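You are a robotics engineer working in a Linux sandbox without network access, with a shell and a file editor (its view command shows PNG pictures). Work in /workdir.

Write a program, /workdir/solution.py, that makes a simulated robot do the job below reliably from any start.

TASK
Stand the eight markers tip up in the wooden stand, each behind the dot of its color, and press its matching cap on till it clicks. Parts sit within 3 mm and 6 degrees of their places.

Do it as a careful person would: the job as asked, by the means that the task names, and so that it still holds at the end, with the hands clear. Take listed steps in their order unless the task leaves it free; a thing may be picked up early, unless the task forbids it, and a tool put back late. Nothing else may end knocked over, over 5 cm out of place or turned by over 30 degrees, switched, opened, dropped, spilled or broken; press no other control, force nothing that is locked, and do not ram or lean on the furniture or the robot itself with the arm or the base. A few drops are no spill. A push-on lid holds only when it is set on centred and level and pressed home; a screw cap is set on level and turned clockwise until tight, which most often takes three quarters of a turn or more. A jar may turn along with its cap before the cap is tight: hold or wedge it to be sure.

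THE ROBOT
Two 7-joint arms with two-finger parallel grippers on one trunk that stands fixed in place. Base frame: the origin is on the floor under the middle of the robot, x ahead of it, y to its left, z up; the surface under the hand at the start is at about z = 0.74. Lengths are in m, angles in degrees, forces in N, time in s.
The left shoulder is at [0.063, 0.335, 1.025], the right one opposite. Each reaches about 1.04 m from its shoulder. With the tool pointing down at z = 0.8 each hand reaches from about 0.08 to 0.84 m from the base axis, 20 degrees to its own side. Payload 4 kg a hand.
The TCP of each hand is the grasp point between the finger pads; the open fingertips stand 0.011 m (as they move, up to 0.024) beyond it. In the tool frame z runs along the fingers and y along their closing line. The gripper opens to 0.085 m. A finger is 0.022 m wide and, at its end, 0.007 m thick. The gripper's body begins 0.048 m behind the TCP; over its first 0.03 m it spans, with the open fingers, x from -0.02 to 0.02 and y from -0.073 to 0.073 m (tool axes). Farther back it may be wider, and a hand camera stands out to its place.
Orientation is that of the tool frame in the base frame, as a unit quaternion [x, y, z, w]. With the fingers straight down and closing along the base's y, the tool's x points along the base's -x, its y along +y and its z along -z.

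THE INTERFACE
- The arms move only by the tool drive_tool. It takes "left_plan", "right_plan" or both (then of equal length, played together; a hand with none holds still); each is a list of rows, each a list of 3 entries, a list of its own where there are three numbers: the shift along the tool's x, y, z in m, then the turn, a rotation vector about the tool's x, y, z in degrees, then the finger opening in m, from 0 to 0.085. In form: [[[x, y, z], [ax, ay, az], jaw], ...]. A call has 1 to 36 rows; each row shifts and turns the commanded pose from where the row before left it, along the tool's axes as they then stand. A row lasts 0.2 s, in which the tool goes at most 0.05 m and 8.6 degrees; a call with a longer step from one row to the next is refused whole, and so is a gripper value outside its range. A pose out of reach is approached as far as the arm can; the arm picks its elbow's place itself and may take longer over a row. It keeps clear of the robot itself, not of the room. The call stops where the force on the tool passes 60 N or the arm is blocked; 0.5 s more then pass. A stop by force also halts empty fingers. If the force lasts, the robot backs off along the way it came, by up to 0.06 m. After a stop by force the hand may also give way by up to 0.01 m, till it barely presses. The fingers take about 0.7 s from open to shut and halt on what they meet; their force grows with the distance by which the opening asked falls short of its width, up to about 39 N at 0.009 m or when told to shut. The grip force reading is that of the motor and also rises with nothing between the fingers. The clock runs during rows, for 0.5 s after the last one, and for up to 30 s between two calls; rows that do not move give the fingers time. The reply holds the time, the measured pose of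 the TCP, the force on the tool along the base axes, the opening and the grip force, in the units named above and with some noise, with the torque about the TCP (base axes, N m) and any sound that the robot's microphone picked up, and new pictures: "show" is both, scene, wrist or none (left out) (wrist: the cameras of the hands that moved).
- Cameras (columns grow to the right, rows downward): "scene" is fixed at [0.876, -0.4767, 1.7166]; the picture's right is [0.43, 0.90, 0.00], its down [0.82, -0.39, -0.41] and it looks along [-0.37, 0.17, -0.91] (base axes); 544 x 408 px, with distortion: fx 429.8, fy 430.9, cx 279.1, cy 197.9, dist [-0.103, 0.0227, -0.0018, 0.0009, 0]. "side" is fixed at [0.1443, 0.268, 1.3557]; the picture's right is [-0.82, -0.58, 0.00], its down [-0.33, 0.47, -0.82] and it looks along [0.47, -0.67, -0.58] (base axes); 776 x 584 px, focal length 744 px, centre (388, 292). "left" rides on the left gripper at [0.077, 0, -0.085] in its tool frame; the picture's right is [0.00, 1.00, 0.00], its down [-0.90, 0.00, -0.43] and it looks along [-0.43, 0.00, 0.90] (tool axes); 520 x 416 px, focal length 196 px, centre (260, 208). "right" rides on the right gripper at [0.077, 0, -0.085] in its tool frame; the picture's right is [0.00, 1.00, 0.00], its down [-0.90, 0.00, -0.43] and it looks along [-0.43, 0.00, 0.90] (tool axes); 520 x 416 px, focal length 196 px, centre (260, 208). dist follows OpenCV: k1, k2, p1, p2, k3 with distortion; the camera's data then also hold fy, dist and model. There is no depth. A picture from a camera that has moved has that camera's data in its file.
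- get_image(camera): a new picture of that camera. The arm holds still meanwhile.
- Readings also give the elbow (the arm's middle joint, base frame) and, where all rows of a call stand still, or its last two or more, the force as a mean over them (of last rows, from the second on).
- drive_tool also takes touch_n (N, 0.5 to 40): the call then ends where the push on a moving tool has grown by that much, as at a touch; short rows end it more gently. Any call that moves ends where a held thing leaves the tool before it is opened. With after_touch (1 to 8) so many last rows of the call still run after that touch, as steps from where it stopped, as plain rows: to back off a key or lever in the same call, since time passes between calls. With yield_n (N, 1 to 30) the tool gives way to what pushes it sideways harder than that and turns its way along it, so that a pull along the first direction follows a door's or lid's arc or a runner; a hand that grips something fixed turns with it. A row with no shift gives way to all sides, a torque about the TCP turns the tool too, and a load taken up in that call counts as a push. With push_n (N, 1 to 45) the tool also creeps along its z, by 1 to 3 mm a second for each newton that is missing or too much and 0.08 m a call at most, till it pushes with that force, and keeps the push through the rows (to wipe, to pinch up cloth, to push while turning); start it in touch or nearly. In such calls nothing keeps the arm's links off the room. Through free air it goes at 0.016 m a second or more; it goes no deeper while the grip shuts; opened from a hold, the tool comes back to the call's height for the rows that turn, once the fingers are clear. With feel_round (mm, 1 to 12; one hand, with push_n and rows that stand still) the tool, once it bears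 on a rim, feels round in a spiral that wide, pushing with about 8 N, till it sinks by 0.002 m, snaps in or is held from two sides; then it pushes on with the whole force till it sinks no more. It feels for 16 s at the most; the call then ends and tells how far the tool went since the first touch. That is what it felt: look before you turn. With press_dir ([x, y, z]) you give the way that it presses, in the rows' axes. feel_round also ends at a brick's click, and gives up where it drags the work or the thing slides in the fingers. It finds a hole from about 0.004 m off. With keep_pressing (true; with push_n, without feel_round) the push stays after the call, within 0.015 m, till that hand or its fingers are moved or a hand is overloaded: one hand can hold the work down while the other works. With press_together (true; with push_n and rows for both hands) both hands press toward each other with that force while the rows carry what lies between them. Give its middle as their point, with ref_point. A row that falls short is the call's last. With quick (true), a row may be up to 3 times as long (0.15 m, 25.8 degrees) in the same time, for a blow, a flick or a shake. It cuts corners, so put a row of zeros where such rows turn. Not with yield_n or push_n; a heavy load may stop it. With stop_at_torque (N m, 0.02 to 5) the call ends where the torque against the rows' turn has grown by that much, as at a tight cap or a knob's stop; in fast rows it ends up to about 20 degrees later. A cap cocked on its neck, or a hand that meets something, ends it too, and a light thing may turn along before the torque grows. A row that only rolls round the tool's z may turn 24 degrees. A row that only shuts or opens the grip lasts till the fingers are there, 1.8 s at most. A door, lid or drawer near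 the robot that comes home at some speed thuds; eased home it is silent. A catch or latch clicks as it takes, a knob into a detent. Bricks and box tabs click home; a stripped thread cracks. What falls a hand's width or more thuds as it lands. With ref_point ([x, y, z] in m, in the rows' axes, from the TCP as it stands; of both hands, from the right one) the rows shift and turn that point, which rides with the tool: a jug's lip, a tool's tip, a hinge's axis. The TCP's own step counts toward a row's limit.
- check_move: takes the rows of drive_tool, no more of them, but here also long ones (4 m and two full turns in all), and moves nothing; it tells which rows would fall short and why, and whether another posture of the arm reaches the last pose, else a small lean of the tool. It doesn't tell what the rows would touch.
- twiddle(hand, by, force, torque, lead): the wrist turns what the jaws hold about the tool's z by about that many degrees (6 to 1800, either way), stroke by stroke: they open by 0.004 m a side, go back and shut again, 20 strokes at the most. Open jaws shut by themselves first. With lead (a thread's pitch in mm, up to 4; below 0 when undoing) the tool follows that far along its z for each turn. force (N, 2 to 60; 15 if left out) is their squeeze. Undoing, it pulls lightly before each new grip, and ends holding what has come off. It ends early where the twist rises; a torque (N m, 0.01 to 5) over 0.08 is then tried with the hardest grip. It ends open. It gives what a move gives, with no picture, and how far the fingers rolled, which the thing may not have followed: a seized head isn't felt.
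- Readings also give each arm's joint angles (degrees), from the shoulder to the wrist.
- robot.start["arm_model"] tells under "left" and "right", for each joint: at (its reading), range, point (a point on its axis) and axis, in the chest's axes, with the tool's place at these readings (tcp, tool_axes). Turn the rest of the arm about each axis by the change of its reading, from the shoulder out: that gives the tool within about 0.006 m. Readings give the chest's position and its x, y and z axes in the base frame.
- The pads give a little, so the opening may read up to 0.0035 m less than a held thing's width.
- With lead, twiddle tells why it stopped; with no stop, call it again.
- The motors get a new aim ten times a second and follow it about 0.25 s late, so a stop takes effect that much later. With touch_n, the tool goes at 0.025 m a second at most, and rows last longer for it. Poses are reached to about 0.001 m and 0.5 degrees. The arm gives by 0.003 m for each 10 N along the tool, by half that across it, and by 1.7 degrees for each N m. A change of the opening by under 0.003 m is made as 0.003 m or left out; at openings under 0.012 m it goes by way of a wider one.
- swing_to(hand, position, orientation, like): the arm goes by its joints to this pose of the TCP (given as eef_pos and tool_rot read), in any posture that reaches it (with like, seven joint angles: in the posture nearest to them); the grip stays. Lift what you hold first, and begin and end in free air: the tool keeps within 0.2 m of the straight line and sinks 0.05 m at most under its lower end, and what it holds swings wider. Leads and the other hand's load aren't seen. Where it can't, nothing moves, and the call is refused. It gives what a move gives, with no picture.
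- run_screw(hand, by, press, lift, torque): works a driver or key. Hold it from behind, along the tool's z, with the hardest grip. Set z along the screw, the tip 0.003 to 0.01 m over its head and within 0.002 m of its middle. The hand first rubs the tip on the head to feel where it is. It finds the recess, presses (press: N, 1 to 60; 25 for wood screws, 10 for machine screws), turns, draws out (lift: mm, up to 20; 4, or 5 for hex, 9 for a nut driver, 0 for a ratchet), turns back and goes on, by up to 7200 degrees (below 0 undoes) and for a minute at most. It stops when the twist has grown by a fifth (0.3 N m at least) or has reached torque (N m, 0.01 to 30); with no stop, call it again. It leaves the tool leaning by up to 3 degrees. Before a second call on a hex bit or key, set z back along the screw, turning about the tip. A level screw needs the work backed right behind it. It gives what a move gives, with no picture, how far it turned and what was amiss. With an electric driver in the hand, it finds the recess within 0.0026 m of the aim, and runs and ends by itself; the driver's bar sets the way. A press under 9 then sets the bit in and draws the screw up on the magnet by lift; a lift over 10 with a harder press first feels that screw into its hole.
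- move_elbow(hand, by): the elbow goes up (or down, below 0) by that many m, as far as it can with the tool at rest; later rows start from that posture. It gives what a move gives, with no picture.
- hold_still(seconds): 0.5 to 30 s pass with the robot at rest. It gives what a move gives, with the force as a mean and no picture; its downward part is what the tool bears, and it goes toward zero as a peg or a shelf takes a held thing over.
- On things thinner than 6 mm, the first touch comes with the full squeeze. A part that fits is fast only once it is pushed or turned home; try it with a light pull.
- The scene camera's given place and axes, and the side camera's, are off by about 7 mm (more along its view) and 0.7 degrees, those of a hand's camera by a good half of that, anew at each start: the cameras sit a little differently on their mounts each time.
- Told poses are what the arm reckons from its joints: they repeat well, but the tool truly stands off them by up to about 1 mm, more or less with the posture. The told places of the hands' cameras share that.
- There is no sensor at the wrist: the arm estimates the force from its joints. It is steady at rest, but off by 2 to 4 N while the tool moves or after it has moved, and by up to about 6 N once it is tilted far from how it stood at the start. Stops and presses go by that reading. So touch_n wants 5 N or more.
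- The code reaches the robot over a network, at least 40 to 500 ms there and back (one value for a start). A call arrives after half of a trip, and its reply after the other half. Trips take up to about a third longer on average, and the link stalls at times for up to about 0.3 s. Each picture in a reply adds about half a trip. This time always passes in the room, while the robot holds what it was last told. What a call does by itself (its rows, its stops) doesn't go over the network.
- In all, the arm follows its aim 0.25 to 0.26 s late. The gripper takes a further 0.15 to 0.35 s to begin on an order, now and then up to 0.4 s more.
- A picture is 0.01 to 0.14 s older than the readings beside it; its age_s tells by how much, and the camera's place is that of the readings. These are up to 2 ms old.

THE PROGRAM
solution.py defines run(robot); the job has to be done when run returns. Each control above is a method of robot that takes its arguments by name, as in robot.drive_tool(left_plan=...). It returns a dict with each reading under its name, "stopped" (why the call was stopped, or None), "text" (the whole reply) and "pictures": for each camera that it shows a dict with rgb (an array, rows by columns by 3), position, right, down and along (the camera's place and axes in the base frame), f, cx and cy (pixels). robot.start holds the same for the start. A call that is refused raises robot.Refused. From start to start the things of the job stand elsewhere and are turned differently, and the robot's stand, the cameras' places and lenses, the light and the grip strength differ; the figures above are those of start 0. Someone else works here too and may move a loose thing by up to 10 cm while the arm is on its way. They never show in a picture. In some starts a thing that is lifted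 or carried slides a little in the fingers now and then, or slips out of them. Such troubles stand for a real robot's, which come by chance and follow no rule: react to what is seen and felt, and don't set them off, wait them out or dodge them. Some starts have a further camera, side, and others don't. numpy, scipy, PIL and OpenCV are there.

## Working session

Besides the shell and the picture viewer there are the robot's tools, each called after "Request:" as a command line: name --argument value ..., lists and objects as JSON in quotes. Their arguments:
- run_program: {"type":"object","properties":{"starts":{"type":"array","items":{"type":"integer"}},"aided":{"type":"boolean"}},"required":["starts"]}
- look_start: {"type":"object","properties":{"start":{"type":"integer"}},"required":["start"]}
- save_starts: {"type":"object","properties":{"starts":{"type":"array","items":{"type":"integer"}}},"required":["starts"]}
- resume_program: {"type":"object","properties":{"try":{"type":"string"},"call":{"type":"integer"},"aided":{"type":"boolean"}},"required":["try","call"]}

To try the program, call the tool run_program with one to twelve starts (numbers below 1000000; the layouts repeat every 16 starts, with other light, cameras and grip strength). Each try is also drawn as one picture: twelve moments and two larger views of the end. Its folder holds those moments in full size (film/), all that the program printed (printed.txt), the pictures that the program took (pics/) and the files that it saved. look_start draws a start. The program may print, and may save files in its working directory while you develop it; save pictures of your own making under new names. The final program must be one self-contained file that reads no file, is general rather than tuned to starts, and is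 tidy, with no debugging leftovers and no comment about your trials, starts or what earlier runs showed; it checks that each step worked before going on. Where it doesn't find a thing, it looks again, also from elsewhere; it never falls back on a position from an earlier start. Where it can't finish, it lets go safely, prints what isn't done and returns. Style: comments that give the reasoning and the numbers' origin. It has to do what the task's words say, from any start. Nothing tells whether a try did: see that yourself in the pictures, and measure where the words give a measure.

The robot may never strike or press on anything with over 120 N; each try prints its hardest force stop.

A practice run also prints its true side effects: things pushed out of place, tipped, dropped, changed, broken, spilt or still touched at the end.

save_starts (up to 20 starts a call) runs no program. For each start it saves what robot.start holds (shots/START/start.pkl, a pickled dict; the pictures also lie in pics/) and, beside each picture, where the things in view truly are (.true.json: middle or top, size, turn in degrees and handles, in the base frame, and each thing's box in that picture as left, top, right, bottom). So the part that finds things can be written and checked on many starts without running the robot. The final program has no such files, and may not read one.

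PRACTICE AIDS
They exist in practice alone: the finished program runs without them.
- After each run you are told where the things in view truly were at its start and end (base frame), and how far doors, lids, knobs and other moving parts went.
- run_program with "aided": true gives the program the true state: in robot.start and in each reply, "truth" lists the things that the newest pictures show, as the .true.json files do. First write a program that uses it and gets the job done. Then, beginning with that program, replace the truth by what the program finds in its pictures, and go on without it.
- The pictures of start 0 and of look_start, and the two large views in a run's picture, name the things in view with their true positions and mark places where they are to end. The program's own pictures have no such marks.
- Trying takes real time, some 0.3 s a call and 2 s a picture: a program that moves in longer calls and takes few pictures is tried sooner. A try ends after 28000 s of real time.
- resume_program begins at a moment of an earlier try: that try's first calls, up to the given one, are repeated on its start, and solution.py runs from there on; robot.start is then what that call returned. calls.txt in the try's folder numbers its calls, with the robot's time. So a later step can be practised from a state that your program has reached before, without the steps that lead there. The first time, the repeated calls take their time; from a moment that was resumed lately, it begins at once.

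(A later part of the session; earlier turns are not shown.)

```bash
cd /workdir && cat build.sh && wc -l src/*.py && cat src/p1*.py
```

```text
#!/bin/sh
# build.sh [final]
cd /workdir; cat src/p1.py src/p2.py src/p3.py src/p4.py > src/all.py
if [ "$1" = final ]; then cp src/all.py solution.py; else cat src/all.py src/dbg.py $1 > solution.py; fi
python3 -m py_compile solution.py && rm -rf __pycache__ && wc -l src/all.py
  1454 src/all.py
    78 src/dbg.py
   433 src/p1.py
   323 src/p2.py
   176 src/p3.py
   522 src/p4.py
  2986 total
"""Stand eight markers tip up in their stand and press the matching caps on.

The right arm does the work and sees through the camera on its gripper. Every step is
"look, act, check", so a thing that was moved or lost is simply looked for again.

A marker lies flat, and the table keeps a level hand from it. So it is taken from above, laid
on a free spot, taken again with the hand leaning 45 degrees one way, and stands upright once
the hand leans 45 degrees the other way. A lying cap is stood on its mouth in the same manner.

Lengths are in m, angles in degrees, forces in N; MM marks numbers given in millimetres.
"""
import collections
import functools
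import itertools
from dataclasses import dataclass, replace

import cv2
import numpy as np
from scipy.optimize import linear_sum_assignment
from scipy.spatial.transform import Rotation

MM = 0.001
X, Y, UP = np.eye(3)

# ---------------------------------------------------------------- the parts
# All sizes are measured on the parts, in close pictures and between the jaws.
TABLE_Z = 0.74                          # as given; refined by the stand's measured height
STAND_HALF = np.array([32, 152]) * MM   # half the width and half the length of the block
STAND_HEIGHT = 32 * MM
HOLE_ROW, DOT_ROW = 8 * MM, -17 * MM    # the two rows, off the block's centre line
SLOTS = (np.arange(8) - 3.5) * 36 * MM  # places along the rows
HOLE_RADIUS, DOT_RADIUS = 8.25 * MM, 7.8 * MM
HOLE_DEPTH = 26 * MM
HALF_LENGTH = {'marker': 61 * MM, 'cap': 19 * MM}
RADIUS = {'marker': 8 * MM, 'cap': 9 * MM}
NECK_RADIUS = 5.5 * MM
CAP_SEAT = 53 * MM                      # from a marker's middle to that of its cap, pressed home
# A marker's bands from its rear to its tip: from, to (off the middle), radius, is it white.
BANDS = [(-61 * MM, -46.7 * MM, 7.8 * MM, False), (-46.7 * MM, -20.4 * MM, 8 * MM, True),
         (-20.4 * MM, 11.2 * MM, 7.8 * MM, False), (11.2 * MM, 34.4 * MM, 8 * MM, True),
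         (37 * MM, 48 * MM, NECK_RADIUS, False)]

# The paints as a camera shows them once the brightest white reads WHITE in all channels.
WHITE = 222
PAINTS = {'red': (177, 44, 38), 'orange': (193, 92, 26), 'yellow': (200, 166, 17),
          'green': (45, 127, 58), 'blue': (40, 70, 153), 'purple': (101, 56, 140),
          'brown': (83, 54, 40), 'black': (41, 38, 36)}
WOOD = (205, 178, 134)
NEAR_WOOD = {'white': (128, 122, 106), 'black': (38, 30, 19)}   # upright sides catch its warm glow


def unit(v):
    return v / np.maximum(np.linalg.norm(v, axis=-1, keepdims=True), 1e-12)


def level(heading):
    """The level direction with this heading."""
    return np.array([np.cos(np.radians(heading)), np.sin(np.radians(heading)), 0.0])


def heading_of(v):
    return np.degrees(np.arctan2(v[1], v[0]))


def angle_between(a, b):
    return np.degrees(np.arccos(np.clip(a @ b, -1, 1)))


@dataclass
class Thing:
    """A marker or cap: its middle, and its axis toward the end that has to be up.
    The stand: the middle of its top, and the direction from the dots to the holes."""
    kind: str
    colour: str
    pos: np.ndarray
    axis: np.ndarray
    quality: float = 0.0                # share of its outline that the pictures confirmed
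    sunk: float = 0.0                   # how much of it is hidden in a hole

    def at(self, along, across=0.0):
        """Points along the axis and (for level things) to the left of it."""
        return (self.pos + np.multiply.outer(along, self.axis)
                + np.multiply.outer(across, np.cross(UP, self.axis)))

    def carried(self, origin, axes):
        """The same thing in the base frame, if so far it was given in this frame."""
        return replace(self, pos=origin + axes @ self.pos, axis=axes @ self.axis)

    def seen_from(self, origin, axes):
        return replace(self, pos=(self.pos - origin) @ axes, axis=self.axis @ axes)

    @property
    def lying(self):
        return abs(self.axis[2]) < 0.7


# ---------------------------------------------------------------- colours and pictures
class Palette:
    """Tells how much a pixel looks like each paint, under this light and in this camera."""
    LEVELS = 44                         # steps of the look-up table, about the size of the grain
    LOW, HIGH = np.log(25), np.log(330)  # logarithms turn shade into a shift; 25 damps dark grain

    def __init__(self, pictures):
        # Nothing on the table reflects more blue than white paint and paper do, and most of
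        # what the camera sees past the fingers is the table itself.
        pixels = np.vstack([cv2.blur(p, (3, 3))[:220].reshape(-1, 3) for p in pictures])
        low, high = np.percentile(pixels[:, 2], [98.5, 99.7])
        white = np.median(pixels[(pixels[:, 2] >= low) & (pixels[:, 2] <= high)], axis=0)
        self.gain = (WHITE / white).astype(np.float32)
        self.table = np.median(pixels, axis=0) * self.gain
        # name, colour, least and most light on it (as linear factors), most gloss
        looks = [(name, rgb, 0.3 if name == 'brown' else 0.15, 1.7, 0.05) for name, rgb in PAINTS.items()]
        looks += [(name, rgb, 0.5, 1.2, 0) for name, rgb in NEAR_WOOD.items()]
        looks += [('white', (WHITE,) * 3, 0.3, 1.4, 0), ('wood', WOOD, 0.4, 1.7, 0.05),
                  ('table', self.table, 0.3, 1.5, 0)]
        steps = np.linspace(self.LOW, self.HIGH, self.LEVELS)
        grid = np.stack(np.meshgrid(steps, steps, steps, indexing='ij'), -1).reshape(-1, 3)
        gaps = {}
        for name, rgb, least, most, gloss in looks:
            light, sheen = np.meshgrid(np.geomspace(least, most, 16), np.linspace(0, 1, 5) ** 2)
            linear = light.reshape(-1, 1) * ((np.array(rgb) / 255) ** 2.2
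                                             + gloss * sheen.reshape(-1, 1))
            shades = np.log(255 * linear ** (1 / 2.2) + 25)
            gap = ((shades ** 2).sum(1) - 2 * grid @ shades.T).min(1) + (grid ** 2).sum(1)
            gaps[name] = np.minimum(gap, gaps.get(name, gap))
        nearest = np.min(list(gaps.values()), axis=0)
        self.tables = {name: np.exp(-(gap - nearest) / 0.012 - nearest / 0.12).astype(np.float32)
                       for name, gap in gaps.items()}

    def like(self, rgb, name):
        """0 to 1 for each of these raw pixels."""
        place = (np.log(np.maximum(rgb, 0) * self.gain + 25) - self.LOW) / (self.HIGH - self.LOW)
        r, g, b = np.moveaxis(np.rint(np.minimum(place, 1) * (self.LEVELS - 1)).astype(int), -1, 0)
        return self.tables[name][(r * self.LEVELS + g) * self.LEVELS + b]


def finger_length(opening):
    """How far the fingertips stand beyond the TCP: they swing on an arc, from 24 mm when
    nearly shut to 11 mm when wide open."""
    return np.interp(opening, [0.03, 0.04, 0.06, 0.085], [24, 22, 18.5, 11]) * MM


def tool_pose(reply, hand='right'):
    return np.array(reply[hand + '_eef_pos']), Rotation.from_quat(reply[hand + '_tool_rot']).as_matrix()


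class View:
    """One picture of the right hand's camera, taken at rest."""

    def __init__(self, reply, mount):
        picture = reply['pictures']['right']
        self.rgb = np.asarray(picture['rgb'], np.float32)
        self.focal = picture['f']
        self.centre = np.array([picture['cx'], picture['cy']]) - 0.5    # pixel centres are whole
        told = np.stack([picture['right'], picture['down'], picture['along']], axis=1)
        self.told = np.array(picture['position']), Rotation.from_matrix(told).as_matrix()
        self.tool = tool_pose(reply)
        self.opening = reply['right_gripper_width']
        self.remount(mount)

    def remount(self, mount):
        """mount: the shift and turn (rad) by which the camera sits off its told place."""
        self.origin = self.told[0] + self.told[1] @ mount[:3]
        self.axes = self.told[1] @ Rotation.from_rotvec(mount[3:]).as_matrix()

    def project(self, points):
        local = (points - self.origin) @ self.axes
        return self.centre + self.focal * local[..., :2] / np.maximum(local[..., 2:], 1e-4)

    def sample(self, pixels, image=None, how=cv2.INTER_LINEAR):
        pixels = np.clip(pixels, -9, 9999).astype(np.float32)
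        return cv2.remap(self.rgb if image is None else image, pixels, None, how)

    def clear(self, covers=(), margin=3):
        """The mask of the pixels that neither the hand nor these markers and caps cover."""
        tips = [[11 * MM, side * self.opening / 2, finger_length(self.opening)] for side in (-1, 1)]
        (left, top), (right, _) = self.project(self.tool[0] + np.array(tips) @ self.tool[1].T)
        rows, columns = np.indices(self.rgb.shape[:2])
        outward = np.maximum(left - columns, columns - right)
        # A fingertip is 18 px wide; from there its links slope away to the picture's corners.
        # The palm fills the picture from 100 rows below the tips.
        hand = (outward > -margin) & (rows > top - margin + 0.6 * np.maximum(outward - 18, 0))
        mask = np.uint8(~hand & (rows < top + 100))
        for thing in covers:
            balls = thing.at(np.linspace(thing.sunk - HALF_LENGTH[thing.kind], HALF_LENGTH[thing.kind], 13))
            for ball, pixel in zip(balls, self.project(balls)):
                depth = (ball - self.origin) @ self.axes[:, 2]
                if depth > 0.02:
                    size = 1.3 * RADIUS[thing.kind] * self.focal * np.linalg.norm(ball - self.origin)
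                    cv2.circle(mask, np.rint(pixel).astype(int).tolist(), int(size / depth ** 2) + 1, 0, -1)
        mask[:2] = mask[:, :2] = mask[:, -2:] = 0
        return mask

    def shows(self, points, mask):
        return self.sample(self.project(points).reshape(1, -1, 2), mask, cv2.INTER_NEAREST)[0] > 0


# ---------------------------------------------------------------- fitting outlines to edges
def stand_outline(stand):
    """Pieces of outline: points, tangents, directions away from the paint, the paint."""
    left = np.cross(UP, stand.axis)
    ring = np.array([level(a) for a in range(0, 360, 24)])
    pieces = [(middle + radius * ring, np.cross(UP, ring), -ring, 'wood')
              for row, radius in ((HOLE_ROW, HOLE_RADIUS), (DOT_ROW, DOT_RADIUS))
              for middle in stand.at(row, SLOTS)]
    for side in (-1, 1):
        pieces.append((stand.at(side * STAND_HALF[0], np.linspace(-0.95, 0.95, 24) * STAND_HALF[1]),
                       left, side * stand.axis, 'wood'))
        pieces.append((stand.at(np.linspace(-0.8, 0.8, 8) * STAND_HALF[0], side * STAND_HALF[1]),
                       stand.axis, side * left, 'wood'))
    return pieces


def round_outline(thing, eye):
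    """The same for a marker or cap, as seen from eye."""
    axis, half, radius = thing.axis, HALF_LENGTH[thing.kind], RADIUS[thing.kind]
    height = (eye - thing.pos) @ axis
    offset = eye - thing.at(height)
    front = unit(offset + 1e-9)
    grazing = np.arccos(min(1.0, radius / max(np.linalg.norm(offset), 1e-6)))

    def radial(angles):
        return np.outer(np.cos(angles), front) + np.outer(np.sin(angles), np.cross(axis, front))

    def sides(start, end, r, paint):
        places = np.arange(start + 3 * MM, end - 2 * MM, 4 * MM)
        return [(thing.at(places) + r * out, axis, out, paint)
                for out in radial([-grazing, grazing]) if grazing > 0.8]

    def border(place, r, way, spread):
        out = radial(np.linspace(-spread, spread, 7) * grazing)
        return thing.at(place) + r * out, np.cross(axis, out), way * axis, thing.colour

    def rim(way):
        # An end that faces the eye shows its far arc against the background, else its near one.
        start, end = (grazing, 2 * np.pi - grazing) if way * height > half else (-grazing, grazing)
        out = radial(np.linspace(start, end, 2 + int(3.3 * (end - start)))[1:-1])
        return thing.at(way * (half - 0.4 * MM)) + (radius - 0.7 * MM) * out, np.cross(axis, out), out + way * axis, thing.colour

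    if thing.kind == 'cap':
        return sides(-half, half, radius - 0.4 * MM, thing.colour) + [rim(-1), rim(1)]
    pieces = [] if thing.sunk else [rim(-1)]
    for start, end, r, white in BANDS:
        pieces += sides(max(start, thing.sunk - half), end, r, 'white' if white else thing.colour)
        if white and start > thing.sunk - half:
            pieces.append(border(start, r, 1, 0.6))
    pieces.append(border(BANDS[2][0], radius, -1, 0.6))
    # Seen from behind, the shoulder hides the foot of the neck.
    shoulder, neck = BANDS[3][1], BANDS[4][0]
    pieces.append(border(neck, NECK_RADIUS, -1, 0.35) if height > neck + 0.1 else border(shoulder, radius, -1, 0.35))
    return pieces


def outline(thing, eye):
    pieces = stand_outline(thing) if thing.kind == 'stand' else round_outline(thing, eye)
    return (*(np.vstack([np.broadcast_to(p[k], p[0].shape) for p in pieces]) for k in range(3)),
            np.array([p[3] for p in pieces for _ in p[0]]))


def find_edges(thing, view, mask, palette, reach):
    """Seeks each visible point of the outline within reach (px) along its normal. Returns the
    points, their normals, how far off the edges lie, and how well these suit the paint."""
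    points, tangents, outward, paints = outline(thing, view.origin)
    keep = view.shows(points, mask)
    if not keep.any():
        return np.zeros((0, 3)), np.zeros((0, 2)), np.zeros(0), np.zeros(0)
    points, tangents, outward, paints = points[keep], tangents[keep], outward[keep], paints[keep]
    pixels = view.project(points)
    normals = unit(view.project(points + 1e-4 * tangents) - pixels)[:, ::-1] * [1, -1]
    normals *= np.sign(((view.project(points + 1e-4 * outward) - pixels) * normals).sum(1))[:, None]
    # Profiles in half pixels. An edge is a peak of the colour's slope; of several, that one
    # counts which has the paint 2 px inside it and something else 2 px outside.
    steps = np.arange(-2 * reach - 4, 2 * reach + 5) / 2
    profile = view.sample(pixels[:, None] + steps[:, None] * normals[:, None], how=cv2.INTER_CUBIC)
    like = np.zeros(profile.shape[:2])
    for paint in set(paints):
        like[paints == paint] = palette.like(profile[paints == paint], paint)
    slope = np.linalg.norm(profile[:, 3:] + profile[:, 2:-1] - profile[:, 1:-2] - profile[:, :-3], axis=-1)
    slope = (slope[:, 1:] + slope[:, :-1]) / 2
    before, here, after = slope[:, 1:-3], slope[:, 2:-2], slope[:, 3:-1]
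    suits = like[:, :-8] * (1 - like[:, 8:])
    peak = (here >= before) & (here > after) & (here > 12)
    best = np.arange(len(points)), (peak * np.sqrt(here) * (0.1 + suits)).argmax(1)
    bend = np.minimum(before[best] - 2 * here[best] + after[best], -1e-6)
    off = steps[4:-4][best[1]] + np.clip(0.25 * (before[best] - after[best]) / bend, -0.25, 0.25)
    return points, normals, off, peak[best] * (0.1 + 0.9 * suits[best])


def shifts(*vectors):
    """Freedoms for a fit. Each is as long as the error that is to be expected along it."""
    return [np.r_[v, 0, 0, 0] for v in vectors]


def turns(*vectors):
    return [np.r_[0, 0, 0, np.radians(v)] for v in vectors]


def fit(thing, views, palette, freedoms, covers=(), reach=8, scrap=1 / 3, mount=None):
    """Moves the thing along its freedoms till its outline lies on the pictures' edges. Less than
    a scrap of the outline proves little, however well it fits, and lowers the quality.
    If mount is given, it is refined too, in place."""
    own = np.array(freedoms)
    # A hand's camera is said to sit some 4 mm and 0.4 degrees off its told place.
    slack = np.zeros((0, 6)) if mount is None else np.diag([4 * MM] * 3 + [np.radians(0.4)] * 3)
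    moved = np.zeros(len(own) + len(slack))
    masks = [view.clear(covers, 3 if mount is None else 14) for view in views]
    for span in [reach, reach, (reach + 2) // 2, (reach + 2) // 2, 3, 2, 2]:
        rows, offs, weights = [], [], []
        for view, mask in zip(views, masks):
            points, normals, off, suits = find_edges(thing, view, mask, palette, span)
            speeds = [f[:3] + np.cross(f[3:], points - thing.pos) for f in own]
            speeds += [-view.axes @ f[:3] - np.cross(view.axes @ f[3:], points - view.origin) for f in slack]
            pixels = view.project(points)
            rows.append(np.transpose([((view.project(points + 1e-3 * s) - pixels) * normals).sum(1) * 1e3
                                      for s in speeds]))
            offs.append(off)
            weights.append(suits)
        rows, offs, weights = np.vstack(rows), np.concatenate(offs), np.concatenate(weights)
        if len(offs) < 8:
            return replace(thing, quality=0.0)
        step = np.zeros(len(moved))
        for scale in np.geomspace(span, max(0.4, span / 6), 6):   # ever stricter with outliers
            weighted = rows.T * weights / (1 + ((offs - rows @ step) / scale) ** 2)
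            step = np.linalg.solve(weighted @ rows + np.eye(len(step)), weighted @ offs - moved)
        moved += step
        twist = step[:len(own)] @ own
        thing = replace(thing, pos=thing.pos + twist[:3], axis=Rotation.from_rotvec(twist[3:]).apply(thing.axis))
        if mount is not None:
            mount += step[len(own):] @ slack
            for view in views:
                view.remount(mount)
    wanted = max(len(offs), scrap * len(outline(thing, views[0].origin)[0]))
    return replace(thing, quality=float(weights @ (abs(offs - rows @ step) < 1.0) / wanted))


# ---------------------------------------------------------------- searching the table
class Chart:
    """The views, laid out on a level plane as seen from above. Each cell is taken from the
    view that looks at it most steeply."""
    CELL = 2 * MM

    def __init__(self, views, palette, height, corners, covers=(), margin=3):
        self.palette, self.height, self.low = palette, height, np.array(corners[0][:2])
        xs, ys = (np.arange(corners[0][k], corners[1][k], self.CELL) for k in range(2))
        self.points = np.stack(np.meshgrid(xs, ys, [height]), axis=-1)[:, :, 0]
        self.rgb = np.zeros(self.points.shape, np.float32)
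        steepest = np.zeros(self.points.shape[:2])
        for view in views:
            pixels = view.project(self.points)
            steep = unit(view.origin - self.points)[..., 2]
            steep *= view.sample(pixels, view.clear(covers, margin), cv2.INTER_NEAREST)
            better = steep > steepest
            self.rgb[better], steepest[better] = view.sample(pixels)[better], steep[better]
        self.seen = steepest > 0

    def like(self, name, blur=3 * MM):
        """The map of a paint; where nothing was seen, it is undecided."""
        like = np.where(self.seen, self.palette.like(self.rgb, name), np.float32(0.25))
        return cv2.GaussianBlur(like, (0, 0), blur / self.CELL)

    def best_places(self, probes, headings, count):
        """probes: (map, along, across) of a pattern. Returns up to count separate places with
        their direction, where the maps under the probes are highest together."""
        logs = {id(p[0]): np.log(np.maximum(p[0], 0) + 0.1) for p in probes}  # 0.1 forgives a miss
        border = int(max(np.hypot(p[1], p[2]) for p in probes) / self.CELL) + 2
        logs = {key: np.pad(log, border, constant_values=-1.5) for key, log in logs.items()}
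        rows, columns = self.seen.shape
        top, turn = np.full((rows, columns), -np.inf), np.zeros((rows, columns))
        for heading in headings:
            total = np.zeros((rows, columns), np.float32)
            for layer, along, across in probes:
                dx, dy, _ = (along * level(heading) + across * level(heading + 90)) / self.CELL
                column, row = border + round(dx), border + round(dy)
                total += logs[id(layer)][row:row + rows, column:column + columns]
            turn[total > top] = heading
            top = np.maximum(top, total)
        places = []
        for _ in range(count):
            cell = np.unravel_index(top.argmax(), top.shape)
            places.append((self.points[cell], level(turn[cell])))
            top[np.linalg.norm(self.points - self.points[cell], axis=-1) < 20 * MM] = -np.inf
        return places

    def stands(self):
        wood = self.like('wood', 2 * MM)
        other = 1 - wood
        probes = [(other, row, slot) for row in (HOLE_ROW, DOT_ROW) for slot in SLOTS]
        probes += [(wood, row, slot) for row in (HOLE_ROW, DOT_ROW) for slot in SLOTS[1:] - 18 * MM]
        probes += [(wood, 24 * MM, slot) for slot in SLOTS]
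        probes += [(wood, row, end) for row in (-22 * MM, 22 * MM) for end in (-0.144, 0.144)]
        return [Thing('stand', 'wood', pos, axis) for pos, axis in self.best_places(probes, range(0, 360, 2), 2)]

    def markers(self, colour):
        paint, white = self.like(colour, 2 * MM), self.like('white', 2 * MM)
        probes = [(paint, s * MM, 0) for s in (-54, -13, -4, 5, 43)]
        probes += [(white, s * MM, 0) for s in (-40, -27, 19, 29)]
        other = 1 - white
        probes += [(other, s * MM, side * 14 * MM) for s in (-33, 24) for side in (-1, 1)]
        # The white bands look alike from both ends, about a point 6 mm behind the middle.
        return [Thing('marker', colour, pos + (way - 1) * 6 * MM * axis, way * axis)
                for pos, axis in self.best_places(probes, range(0, 360, 4), 2) for way in (1, -1)]

    def cap_spots(self, colour):
        """Blots of this colour and of a cap's size, with bare table around them."""
        paint, table = self.like(colour, 4 * MM), self.like('table')
        probes = [(paint, 0, 0)] * 6 + [(table, *level(a)[:2] * 27 * MM) for a in range(0, 360, 45)]
        return [pos for pos, _ in self.best_places(probes, [0], 3)]

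    def sheets(self):
        """The lower edges (two points each) of the big white sheets that lean on easels."""
        logs = np.log(cv2.blur(self.rgb, (3, 3)) * self.palette.gain + 25)
        tint, table = logs - logs.mean(-1, keepdims=True), np.log(self.palette.table + 25)
        paper = np.linalg.norm(tint, axis=-1) < np.linalg.norm(tint - table + table.mean(), axis=-1)
        paper = np.uint8(paper & self.seen & (self.like('white') > 0.4))
        paper = cv2.morphologyEx(paper, cv2.MORPH_OPEN, np.ones((4, 4), np.uint8))
        edges = []
        for contour in cv2.findContours(paper, cv2.RETR_EXTERNAL, cv2.CHAIN_APPROX_SIMPLE)[0]:
            if cv2.contourArea(contour) * self.CELL ** 2 < 0.01:    # less than 10 by 10 cm
                continue
            corners = cv2.approxPolyDP(cv2.convexHull(contour), 3, True)[:, 0] * self.CELL + self.low
            # The hull runs anticlockwise, so its edge toward the robot is the one running to -y.
            start, end = max(zip(corners, np.roll(corners, -1, axis=0)), key=lambda e: e[0][1] - e[1][1])
            edges.append((np.r_[start, self.height], np.r_[end, self.height]))
        return edges

    def distances(self, mask):
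        """From each cell to the nearest cell of the mask."""
        return cv2.distanceTransform(np.uint8(~mask), cv2.DIST_L2, 5) * self.CELL

    def read(self, layer, points):
        cells = np.rint((points[..., :2] - self.low) / self.CELL).astype(int)
        cells = np.clip(cells, 0, np.array(layer.shape[::-1]) - 1)
        return layer[cells[..., 1], cells[..., 0]]
```

```bash
cd /workdir && cat src/p2*.py
```

```text
# ---------------------------------------------------------------- the hand and what it may hit
SHOULDER = np.array([0.063, -0.335, 1.025])
UPPER_ARM, FOREARM, HAND = 0.42, 0.314, 0.31    # from the arm's model: to the elbow, wrist and TCP
WRIST_REACH = 0.285, 0.715              # from the shoulder, short of the elbow's two ends
OPEN = 32 * MM                          # to take a part: 7 mm to spare on either side
AJAR = 26 * MM                          # to let go of it between its neighbours
ROOMY, TIGHT = 7 * MM, 1.5 * MM         # the clearance that is sought, and the least accepted


@dataclass
class Pose:
    """A pose of the TCP. With all angles 0 the fingers point down and the camera is on the
    robot's side. lean swings the fingertips toward the heading yaw, tilt to its left. yaw is
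    never wrapped, so that the last joint is turned the way that it can go."""
    pos: np.ndarray
    yaw: float
    lean: float = 0.0
    tilt: float = 0.0

    @property
    def angles(self):
        return np.array([self.yaw, self.lean, self.tilt], float)

    @property
    def axes(self):
        return Rotation.from_euler('ZXY', [self.yaw, self.tilt, 180 - self.lean], degrees=True).as_matrix()

    def moved(self, shift):
        return replace(self, pos=self.pos + shift)

    def at_height(self, z):
        return self.moved((z - self.pos[2]) * UP)

    def placing(self, local, target):
        """The same bearing, with this point of the tool frame on the target."""
        return replace(self, pos=target - self.axes @ local)

    def toward(self, goal, step, turn=7.0):
        """The poses from here (left out) to the goal, at most step and turn apart."""
        change = goal.angles - self.angles
        count = int(max(np.linalg.norm(goal.pos - self.pos) / step, np.linalg.norm(change) / turn)) + 1
        return [Pose(self.pos + share * (goal.pos - self.pos), *(self.angles + share * change))
                for share in np.arange(1, count + 1) / count]

    @property
    def wrist(self):
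        return self.pos - HAND * self.axes[:, 2] - SHOULDER

    def reachable(self):
        # The last joint reads about -155 + yaw - 0.8 * (the arm's heading), and ends at +-175.
        return (WRIST_REACH[0] < np.linalg.norm(self.wrist) < WRIST_REACH[1]
                and abs(self.yaw - 155 - 0.8 * heading_of(self.wrist)) < 160)

    def bend(self):
        """The least angle between forearm and hand, wherever the elbow is. Near 0 the wrist may
        flip over, and the last joint then ends at other headings."""
        span = np.linalg.norm(self.wrist)
        slant = np.arccos((FOREARM ** 2 + span ** 2 - UPPER_ARM ** 2) / (2 * FOREARM * span))
        return angle_between(self.wrist / span, self.axes[:, 2]) - np.degrees(slant)


def through(stops, step, turn=7.0):
    return [pose for start, end in zip(stops, stops[1:]) for pose in start.toward(end, step, turn)]


def block(low, high, step):
    lines = [np.linspace(a, b, 2 + int(abs(b - a) / step)) for a, b in zip(low, high)]
    return np.stack(np.meshgrid(*lines), axis=-1).reshape(-1, 3)


def drum(radius, start, end, step):
    ring = np.array([radius * level(a) for a in np.arange(0, 360, np.degrees(step / radius))])
    return np.vstack([ring + z * UP for z in np.linspace(start, end, 2 + int(abs(end - start) / step))])


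@functools.lru_cache
def hand_points(opening):
    """Points on the two pads and on the rest of the hand, in the tool frame. The sizes (mm) are
    the given ones and, farther back, read from pictures of the hand."""
    inner, tip = opening / 2 / MM, finger_length(opening) / MM
    pad = np.vstack([block((-11, inner, tip - back), (11, inner + 7 + back / 6, tip - back), 6)
                     for back in np.linspace(0, 38, 7)])
    depths = np.linspace(tip - 42, -100, 11)
    widths = np.interp(depths, [-100, -70, tip - 46, tip - 38], [45, 62 + inner / 4, inner + 30, inner + 13])
    links = np.vstack([block((-18, inner, z), (18, y, z), 12) for z, y in zip(depths, widths)])
    rest = np.vstack([links, links * [1, -1, 1], drum(38, -50, -260, 14), drum(55, -260, -360, 25),
                      block((-55, -20, -120), (-30, 20, -85), 12),     # the plug
                      block((65, -13, -115), (95, 13, -85), 10),       # the camera
                      block((30, -45, -168), (75, 45, -120), 16)])     # its mount
    return np.vstack([pad, pad * [1, -1, 1]]) * MM, rest * MM


class Room:
    """Everything that stands on the table, as rounded boxes and a map of low clutter.
    All of it is solid down to the table, so a hand that comes straight down is nowhere
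    tighter than at its goal."""
    CLUTTER_HEIGHT = 26 * MM            # a rack with markers in it

    def __init__(self, table, things, sheets, clutter):
        self.table, self.clutter = table, clutter
        boxes = []
        for thing in things:
            across = np.cross(UP, thing.axis) if thing.lying else np.cross(thing.axis, Y)
            axes = np.array([thing.axis, unit(across), np.cross(thing.axis, unit(across))])
            if thing.kind == 'stand':
                boxes.append((thing.pos - STAND_HEIGHT / 2 * UP, axes, np.r_[STAND_HALF, STAND_HEIGHT / 2], 0))
            else:
                boxes.append((thing.pos, axes, (HALF_LENGTH[thing.kind] - 6 * MM) * X, RADIUS[thing.kind]))
        for start, end in sheets:
            # A sheet is 0.3 m long and leans back by some 30 degrees; it's taken as steeper.
            along = unit(end - start)
            back = np.cross(UP, along)
            rise = np.sin(np.radians(25)) * back + np.cos(np.radians(25)) * UP
            behind = np.cross(rise, along)
            boxes.append(((start + end) / 2 + 0.15 * rise + 0.05 * behind, np.array([along, rise, behind]),
                          [np.linalg.norm(end - start) / 2, 0.15, 0.05], 0))
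        self.boxes = boxes

    def distance(self, points):
        least = 1.0
        if self.clutter:
            above = np.maximum(points[:, 2] - self.table - self.CLUTTER_HEIGHT, 0)
            least = np.hypot(self.clutter(points), above).min()
        for centre, axes, half, rounding in self.boxes:
            beyond = np.abs((points - centre) @ axes.T) - half
            least = min(least, (np.linalg.norm(np.maximum(beyond, 0), axis=1)
                                + np.minimum(beyond.max(1), 0)).min() - rounding)
        return least

    def clearance(self, pose, opening, held=None):
        """How near the hand and its load come to anything. The pads are known well and have to
        work close to the table; the rest of the hand is given 3 mm more."""
        pads, rest = (pose.pos + points @ pose.axes.T for points in hand_points(round(opening, 3)))
        if pads[:, 2].min() < self.table + 0.5 * MM:
            return -1.0
        least = min(self.distance(pads), self.distance(rest) - 3 * MM, rest[:, 2].min() - self.table - 3 * MM)
        if held:
            spine = held.carried(pose.pos, pose.axes).at(np.linspace(-1, 1, 12) * HALF_LENGTH[held.kind])
            least = min(least, self.distance(spine) - RADIUS[held.kind])
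        return least


def lowest(pose, opening, held=None):
    """The height of the lowest point of the hand and its load."""
    points = list(hand_points(round(opening, 3)))
    if held:
        points.append(held.at(np.array([-1, 1]) * HALF_LENGTH[held.kind]) - RADIUS[held.kind] * pose.axes[2])
    return pose.pos[2] + (np.vstack(points) @ pose.axes[2]).min()


def lean_for(held, elevation):
    """The lean that makes a held thing point so many degrees above the hand's heading."""
    return (elevation - np.degrees(np.arctan2(-held.axis[2], -held.axis[0])) + 180) % 360 - 180


def corner_point(lean, depth):
    """Where the axis of a lying thing crosses the pads (22 mm wide, ending 24 mm beyond the TCP)
    when their lowest corner is depth below it: the middle of that line."""
    x = 6.4 * MM * lean / 45
    drop = (11 * MM - abs(x)) * abs(np.sin(np.radians(lean)))
    return np.array([x, 0, 24 * MM - (depth - drop) / np.cos(np.radians(lean))])


def same_headings(heading):
    return [yaw for yaw in heading % 360 + np.array([-360, 0, 360]) if -70 < yaw < 370]


@dataclass
class Grip:
    """A way to take a thing, in its own terms, so that it can follow a corrected sighting."""
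    yaw: float                          # for a lying thing: about its heading, or the opposite
    lean: float
    pad: np.ndarray                     # the point of the tool frame ...
    along: float                        # ... that comes to this place on the thing's axis
    cost: float

    def pose(self, thing):
        yaw = self.yaw
        if thing.lying:
            yaw += (heading_of(thing.axis) - yaw + 90) % 180 - 90
        return Pose(thing.pos, yaw, self.lean).placing(self.pad, thing.at(self.along))


def grips_for(thing, may_turn):
    """All ways to take the thing. Those that let it be turned upright (if may_turn) cost least,
    then those with little lean. A unit of cost is worth about 10 degrees of lean."""
    depth = RADIUS[thing.kind] - 1.5 * MM       # the pads stay 1.5 mm off the table
    # A marker is held at its centre of mass. A cap is held near its closed end, so that its
    # mouth stands clear of the pads.
    along = -3 * MM if thing.kind == 'marker' else 6 * MM
    yaws = range(-30, 346, 15)
    if thing.lying:
        heading = heading_of(thing.axis)
        grips = [Grip(yaw, -45, corner_point(-45, depth), along, -6) for yaw in same_headings(heading) if may_turn]
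        slides = (0, -8 * MM, 8 * MM) if thing.kind == 'marker' else (-along,)
        return grips + [Grip(yaw, lean, corner_point(lean, depth), along + slide, abs(lean) / 10 + abs(slide) * 50)
                        for yaw in same_headings(heading) + same_headings(heading + 180)
                        for lean in (0, 10, -10, 20, -20, 30, -30, 40, -40) for slide in slides]
    if thing.kind == 'marker':
        return [Grip(yaw, 45, corner_point(-45, depth), along, 0) for yaw in yaws]
    # From above the pads cover the upper half of a cap.
    upper = 10 * MM * np.sign(thing.axis[2])
    grips = [Grip(yaw, lean, 14 * MM * UP, upper, abs(lean) / 10)
             for yaw in yaws for lean in (0, 10, -10, 20, -20, 30, -30)]
    if thing.axis[2] < 0:                       # mouth up: to be laid down first
        grips += [Grip(yaw, -45, corner_point(45, depth), -3 * MM, -6) for yaw in yaws]
    return grips


# ---------------------------------------------------------------- the arm
class Setback(Exception):
    """A step didn't go as planned. Looking again may mend it."""


class Arm:
    """The right arm. Each call starts from the measured pose, so errors don't add up."""
    GUARD = 8                           # a touch: above the 2 to 4 N of error in the force reading

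    def __init__(self, robot):
        self.robot, self.reply = robot, robot.start
        self.jaw, self.yaw = 0.085, 0.0
        self.clicked = False

    @property
    def pose(self):
        pos, axes = tool_pose(self.reply)
        yaw, tilt, pitch = Rotation.from_matrix(axes).as_euler('ZXY', degrees=True)
        return Pose(pos, self.yaw + (yaw - self.yaw + 180) % 360 - 180, (360 - pitch) % 360 - 180, tilt)

    @property
    def width(self):
        return self.reply['right_gripper_width']

    @property
    def holding(self):
        return self.jaw == 0 and 11 * MM < self.width < 22 * MM

    @property
    def push(self):
        return self.reply['right_contact_force'][2]

    @property
    def flipped(self):
        return self.reply['right_joint angles'][5] < 0

    def rows(self, path):
        return [[(a.axes.T @ (b.pos - a.pos)).tolist(),
                 Rotation.from_matrix(a.axes.T @ b.axes).as_rotvec(degrees=True).tolist(), self.jaw]
                for a, b in zip([self.pose] + path, path)]

    def drive(self, rows, **options):
        self.reply = self.robot.drive_tool(right_plan=rows, **options)
        heard = self.reply['text'].partition('heard')[2].partition('\n')[0]
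        self.clicked |= 'snap' in heard or 'click' in heard

    def follow(self, path, **options):
        """Goes along the poses, one a row. Returns whether it got through without a stop."""
        rows = self.rows(path)
        for first in range(0, len(rows), 36):
            self.drive(rows[first:first + 36], **options)
            self.yaw = path[min(first + 35, len(path) - 1)].yaw
            if self.reply['stopped']:
                # Of the yaws along the way, that one was reached which matches the reading.
                self.yaw = min(path[first:first + 36], key=lambda p: np.linalg.norm(p.axes - self.pose.axes)).yaw
                return False
        return True

    def is_at(self, goal, slack=4 * MM):
        pose = self.pose
        return np.linalg.norm(pose.pos - goal.pos) < slack and abs(pose.angles - goal.angles).max() < 500 * slack

    def can_follow(self, path):
        sparse = path[::-(len(path) // 30 + 1)][::-1]
        return 'fall short' not in self.robot.check_move(right_plan=self.rows(sparse))['text']

    def settle_at(self, goal):
        """Makes up for the millimetre by which a move misses its goal."""
        for _ in range(3):
            if self.is_at(goal, 0.6 * MM):
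                break
            self.follow(self.pose.toward(goal, 10 * MM, 3))

    def shift(self, by, step=10 * MM):
        return self.follow(self.pose.toward(self.pose.moved(by), step))

    def lower_to(self, goal, gently=6 * MM):
        """Goes down to the goal, feeling for a touch; the last bit in small steps, since a stop
        takes a quarter of a second. Returns how far above the goal it ended."""
        near = goal.moved(gently * UP)
        path = self.pose.toward(near, 5 * MM) if self.pose.pos[2] > near.pos[2] else []
        self.follow(path + (path[-1] if path else self.pose).toward(goal, 1.5 * MM), touch_n=self.GUARD)
        return self.pose.pos[2] - goal.pos[2]

    def press(self, most):
        """Pushes down till a click is heard, the force is reached or the fingers slide, and then
        takes the push off. The arm gives about 0.6 mm for each newton, so a step adds 5 N."""
        top, sent, sunk = self.pose.pos[2], 0, 0
        while not self.clicked and self.push < most and sunk < 8 * MM and sent < most * 0.9 * MM:
            self.shift(-3 * MM * UP, 1.6 * MM)
            sent, sunk = sent + 3 * MM, top - self.pose.pos[2]
        self.shift((sent - sunk) * UP)

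    def set_jaw(self, opening):
        self.jaw = opening
        self.drive([[[0, 0, 0], [0, 0, 0], opening]])

    def snapshot(self):
        self.drive([[[0, 0, 0], [0, 0, 0], self.jaw]], show='wrist')
        return self.reply

    def swing(self, goal, joints):
        self.reply = self.robot.swing_to(hand='right', position=goal.pos.tolist(), like=joints,
                                         orientation=Rotation.from_matrix(goal.axes).as_quat().tolist())
        self.yaw = goal.yaw

    def park_left(self):
        """The left hand starts over the work. It waits out of the way, beside its shoulder."""
        pos, axes = tool_pose(self.reply, 'left')
        way = axes.T @ (np.array([0.33, 0.33, max(pos[2], 1.1)]) - pos)
        count = int(np.linalg.norm(way) / 0.04) + 1
        self.reply = self.robot.drive_tool(left_plan=[[(way / count).tolist(), [0, 0, 0], 0.085]] * count)
```

```bash
cd /workdir && cat src/p3*.py
```

```text
# ---------------------------------------------------------------- what is where
AREA = (0.15, -0.95), (0.98, 0.20)      # the part of the table that the right arm can look at
GOOD = 0.55                             # a true fit confirms 0.7 to 0.95 of its outline, a false one under 0.5
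GLIMPSE = 0.08                          # the share of its outline that shows the stand to be still there
ON_TABLE = shifts(10 * MM * X, 10 * MM * Y)


def best_of(things):
    best = max(things, key=lambda thing: thing.quality, default=None)
    return best if best and best.quality > GOOD else None


class Scene:
    """What the robot knows of the table. Parts go by the key (kind, colour)."""

    def __init__(self, palette):
        self.palette = palette
        self.table = TABLE_Z
        self.stand = None
        self.slots = {}                 # colour: its place along the stand, as the dots tell
        self.loose = {}                 # key: the part as it was last seen
        self.placed = set()             # keys of the parts that are in their places
        self.sheets = []
        self.chart = self.to_clutter = self.to_anything = None

    def seat(self, kind, colour, stand=None):
        """The part as it will be in its place."""
        rise = HALF_LENGTH['marker'] - HOLE_DEPTH + (CAP_SEAT if kind == 'cap' else 0)
        pos = (stand or self.stand).at(HOLE_ROW, self.slots[colour]) + rise * UP
        return Thing(kind, colour, pos, UP, sunk=HOLE_DEPTH * (kind == 'marker'))

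    def standing(self, but=None):
        return [self.seat(*key) for key in self.placed if key[1] != but]

    def room(self, but=None, more=()):
        """The obstacles, without the part that the hand is meant to touch."""
        things = [self.seat(*key) for key in self.placed if key != but]
        things += [thing for key, thing in self.loose.items() if key != but]
        # The map can't tell a rack from the parts on it; those are taken from its level top.
        raised = but in self.loose and self.loose[but].lying and self.loose[but].pos[2] > self.table + 14 * MM
        clutter = None if raised or not self.chart else lambda points: self.chart.read(self.to_clutter, points)
        return Room(self.table, things + list(more) + [self.stand] * bool(self.stand), self.sheets, clutter)

    # -- the stand
    def fit_stand(self, stand, views, covers, **options):
        freedoms = ON_TABLE + turns(3 * UP) + shifts((1 if self.slots else 8) * MM * UP)
        if self.slots:
            stand = replace(stand, pos=np.r_[stand.pos[:2], self.table + STAND_HEIGHT])
        covers = covers + [self.seat(*key, stand) for key in self.placed]
        stand = fit(stand, views, self.palette, freedoms, covers, **options)
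        if self.slots:      # the rows look alike when shifted by a place; the dots' colours don't
            match = [self.dot_likeness(stand, slot, views, covers)[colour] for colour, slot in self.slots.items()]
            if not np.isnan(match).all() and np.nanmean(match) < 0.3:
                return replace(stand, quality=0.0)
        return stand

    def dot_likeness(self, stand, slot, views, covers=()):
        points = stand.at(DOT_ROW, slot) + 3 * MM * np.array([0 * X, X, Y, -X, -Y])
        pixels = np.vstack([view.sample(view.project(points)[None])[0][view.shows(points, view.clear(covers))]
                            for view in views])
        return {colour: self.palette.like(pixels, colour).mean() if len(pixels) else np.nan for colour in PAINTS}

    def find_stand(self, views, covers=()):
        """Looks where the stand was, and then everywhere. Returns it, or None."""
        covers = list(covers)
        stand = self.stand and best_of([self.fit_stand(self.stand, views, covers, scrap=GLIMPSE)])
        if not stand:
            chart = Chart(views, self.palette, self.table + STAND_HEIGHT, AREA, covers, 3 if self.slots else 14)
            stand = best_of([self.fit_stand(guess, views, covers) for guess in chart.stands()])
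        return stand

    def read_dots(self, views):
        likeness = [list(self.dot_likeness(self.stand, slot, views).values()) for slot in SLOTS]
        places, colours = linear_sum_assignment(np.nan_to_num(likeness), maximize=True)
        self.slots = {list(PAINTS)[c]: SLOTS[p] for p, c in zip(places, colours)}

    # -- markers and caps
    def fit_loose(self, thing, views, covers):
        if not thing.lying:
            # A single picture can't tell a standing thing's height from its distance.
            freedoms = ON_TABLE + shifts(10 * MM * UP) * (thing.kind == 'marker')
        elif thing.kind == 'cap':
            freedoms = ON_TABLE + turns(30 * UP)
        else:
            freedoms = ON_TABLE + shifts(10 * MM * UP) + turns(10 * UP, 2 * np.cross(UP, thing.axis))
        thing = fit(thing, views, self.palette, freedoms, covers)
        rest = self.table + RADIUS[thing.kind]
        if thing.kind == 'marker' and thing.lying and thing.pos[2] < rest + 4 * MM:
            # It lies on the bare table, whose height is known better than a picture can tell.
            flat = replace(thing, pos=np.r_[thing.pos[:2], rest], axis=level(heading_of(thing.axis)))
            return best_of([fit(flat, views, self.palette, ON_TABLE + turns(5 * UP), covers, reach=4)]) or thing
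        return thing

    def cap_guesses(self, colour, pos, floor):
        lying = np.r_[pos[:2], floor + RADIUS['cap']]
        guesses = [Thing('cap', colour, lying, level(heading)) for heading in range(0, 180, 45)]
        if floor == self.table and not self.on_stand(pos):      # from above, a dot looks like a cap
            guesses.append(Thing('cap', colour, np.r_[pos[:2], floor + HALF_LENGTH['cap']], UP))
        return guesses

    def on_stand(self, pos):
        offset = pos - self.stand.pos
        return all(np.abs([offset @ self.stand.axis, offset @ np.cross(UP, self.stand.axis)]) < STAND_HALF)

    def guesses(self, key, chart):
        """Batches of poses to try for a part: the usual ones, then those it may have fallen into."""
        kind, colour = key
        if kind == 'cap':
            spots = chart.cap_spots(colour)
            yield [guess for pos in spots for guess in self.cap_guesses(colour, pos, self.table)]
            yield [guess for pos in spots for height in (8 * MM, 20 * MM, STAND_HEIGHT)
                   for guess in self.cap_guesses(colour, pos, self.table + height)]
        else:
            yield chart.markers(colour)
            yield [replace(self.seat(kind, other), colour=colour) for other in self.slots
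                   if (kind, other) not in self.placed]

    def find(self, key, views, covers=(), chart=None):
        """Looks where the part was, and then everywhere. Returns it, or None."""
        covers = list(covers) + self.standing()
        last = self.loose.get(key)
        if last:
            again = [last] + (self.cap_guesses(key[1], last.pos, self.table) if key[0] == 'cap' else [])
            fits = [self.fit_loose(guess, views, covers) for guess in again]
            found = fits[0] if fits[0].quality > 0.7 else best_of(fits)
            if found and (key[0] == 'cap' or found.quality > min(0.65, last.quality - 0.1)):
                return found
        chart = chart or Chart(views, self.palette, self.table + 18 * MM, AREA, covers)
        for batch in self.guesses(key, chart):
            found = best_of([self.fit_loose(guess, views, covers) for guess in batch])
            if found:
                return found
        return None

    def end_brightness(self, cap, view):
        """The middle of the end that faces the camera, over the cap's side next to it.
        The bore is far darker than a closed end."""
        way = np.sign((view.origin - cap.pos) @ cap.axis)
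        front = unit(np.cross(cap.axis, np.cross(view.origin - cap.pos, cap.axis)) + 1e-9)
        side = np.cross(cap.axis, front)
        face = cap.at(way * HALF_LENGTH['cap']) + 1.5 * MM * np.array([0 * X, front, -front, side, -side])
        wall = cap.at(way * np.linspace(0, 14, 5) * MM) + 8 * MM * front
        face, wall = (view.sample(view.project(points)[None]).max(-1).mean() for points in (face, wall))
        return face / wall

    def is_seated(self, key, views):
        """Whether the pictures show the part upright in its place, within 3 mm."""
        seat = self.seat(*key)
        freedoms = shifts(0.7 * MM * X, 0.7 * MM * Y, 8 * MM * UP) + turns(1.5 * X, 1.5 * Y)
        seen = fit(seat, views, self.palette, freedoms, self.standing(but=key[1]))
        return seen.quality > 0.4 and np.linalg.norm(seen.pos - seat.pos) < 3 * MM

    def find_sheets(self, views, covers=(), margin=3):
        behind = (self.stand.pos[0], AREA[0][1]), AREA[1]
        self.sheets = Chart(views, self.palette, self.table, behind, covers, margin).sheets() or self.sheets

    def read_table(self, views, covers, wanted):
        """Takes stock: the easels, the clutter, the bare table and the wanted parts."""
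        chart = Chart(views, self.palette, self.table + 18 * MM, AREA, covers + self.standing())
        for key in wanted:
            found = self.find(key, views, covers, chart)
            self.loose.pop(key, None)
            if found:
                self.loose[key] = found
        self.find_sheets(views, covers + self.standing())
        taken = chart.like('table', 2 * MM) < 0.4
        self.chart, self.to_anything = chart, chart.distances(taken)
        # Clutter is what is wider than any part (30 mm), apart from the stand.
        wide = cv2.morphologyEx(np.uint8(taken & chart.seen), cv2.MORPH_OPEN, np.ones((15, 15), np.uint8)) > 0
        offset = (chart.points - self.stand.pos) @ np.transpose([self.stand.axis, np.cross(UP, self.stand.axis)])
        wide &= (np.abs(offset) > STAND_HALF + 12 * MM).any(-1)
        for start, end in self.sheets:
            wide &= (chart.points - start) @ np.cross(UP, unit(end - start)) < -15 * MM
        self.to_clutter = chart.distances(wide)
```

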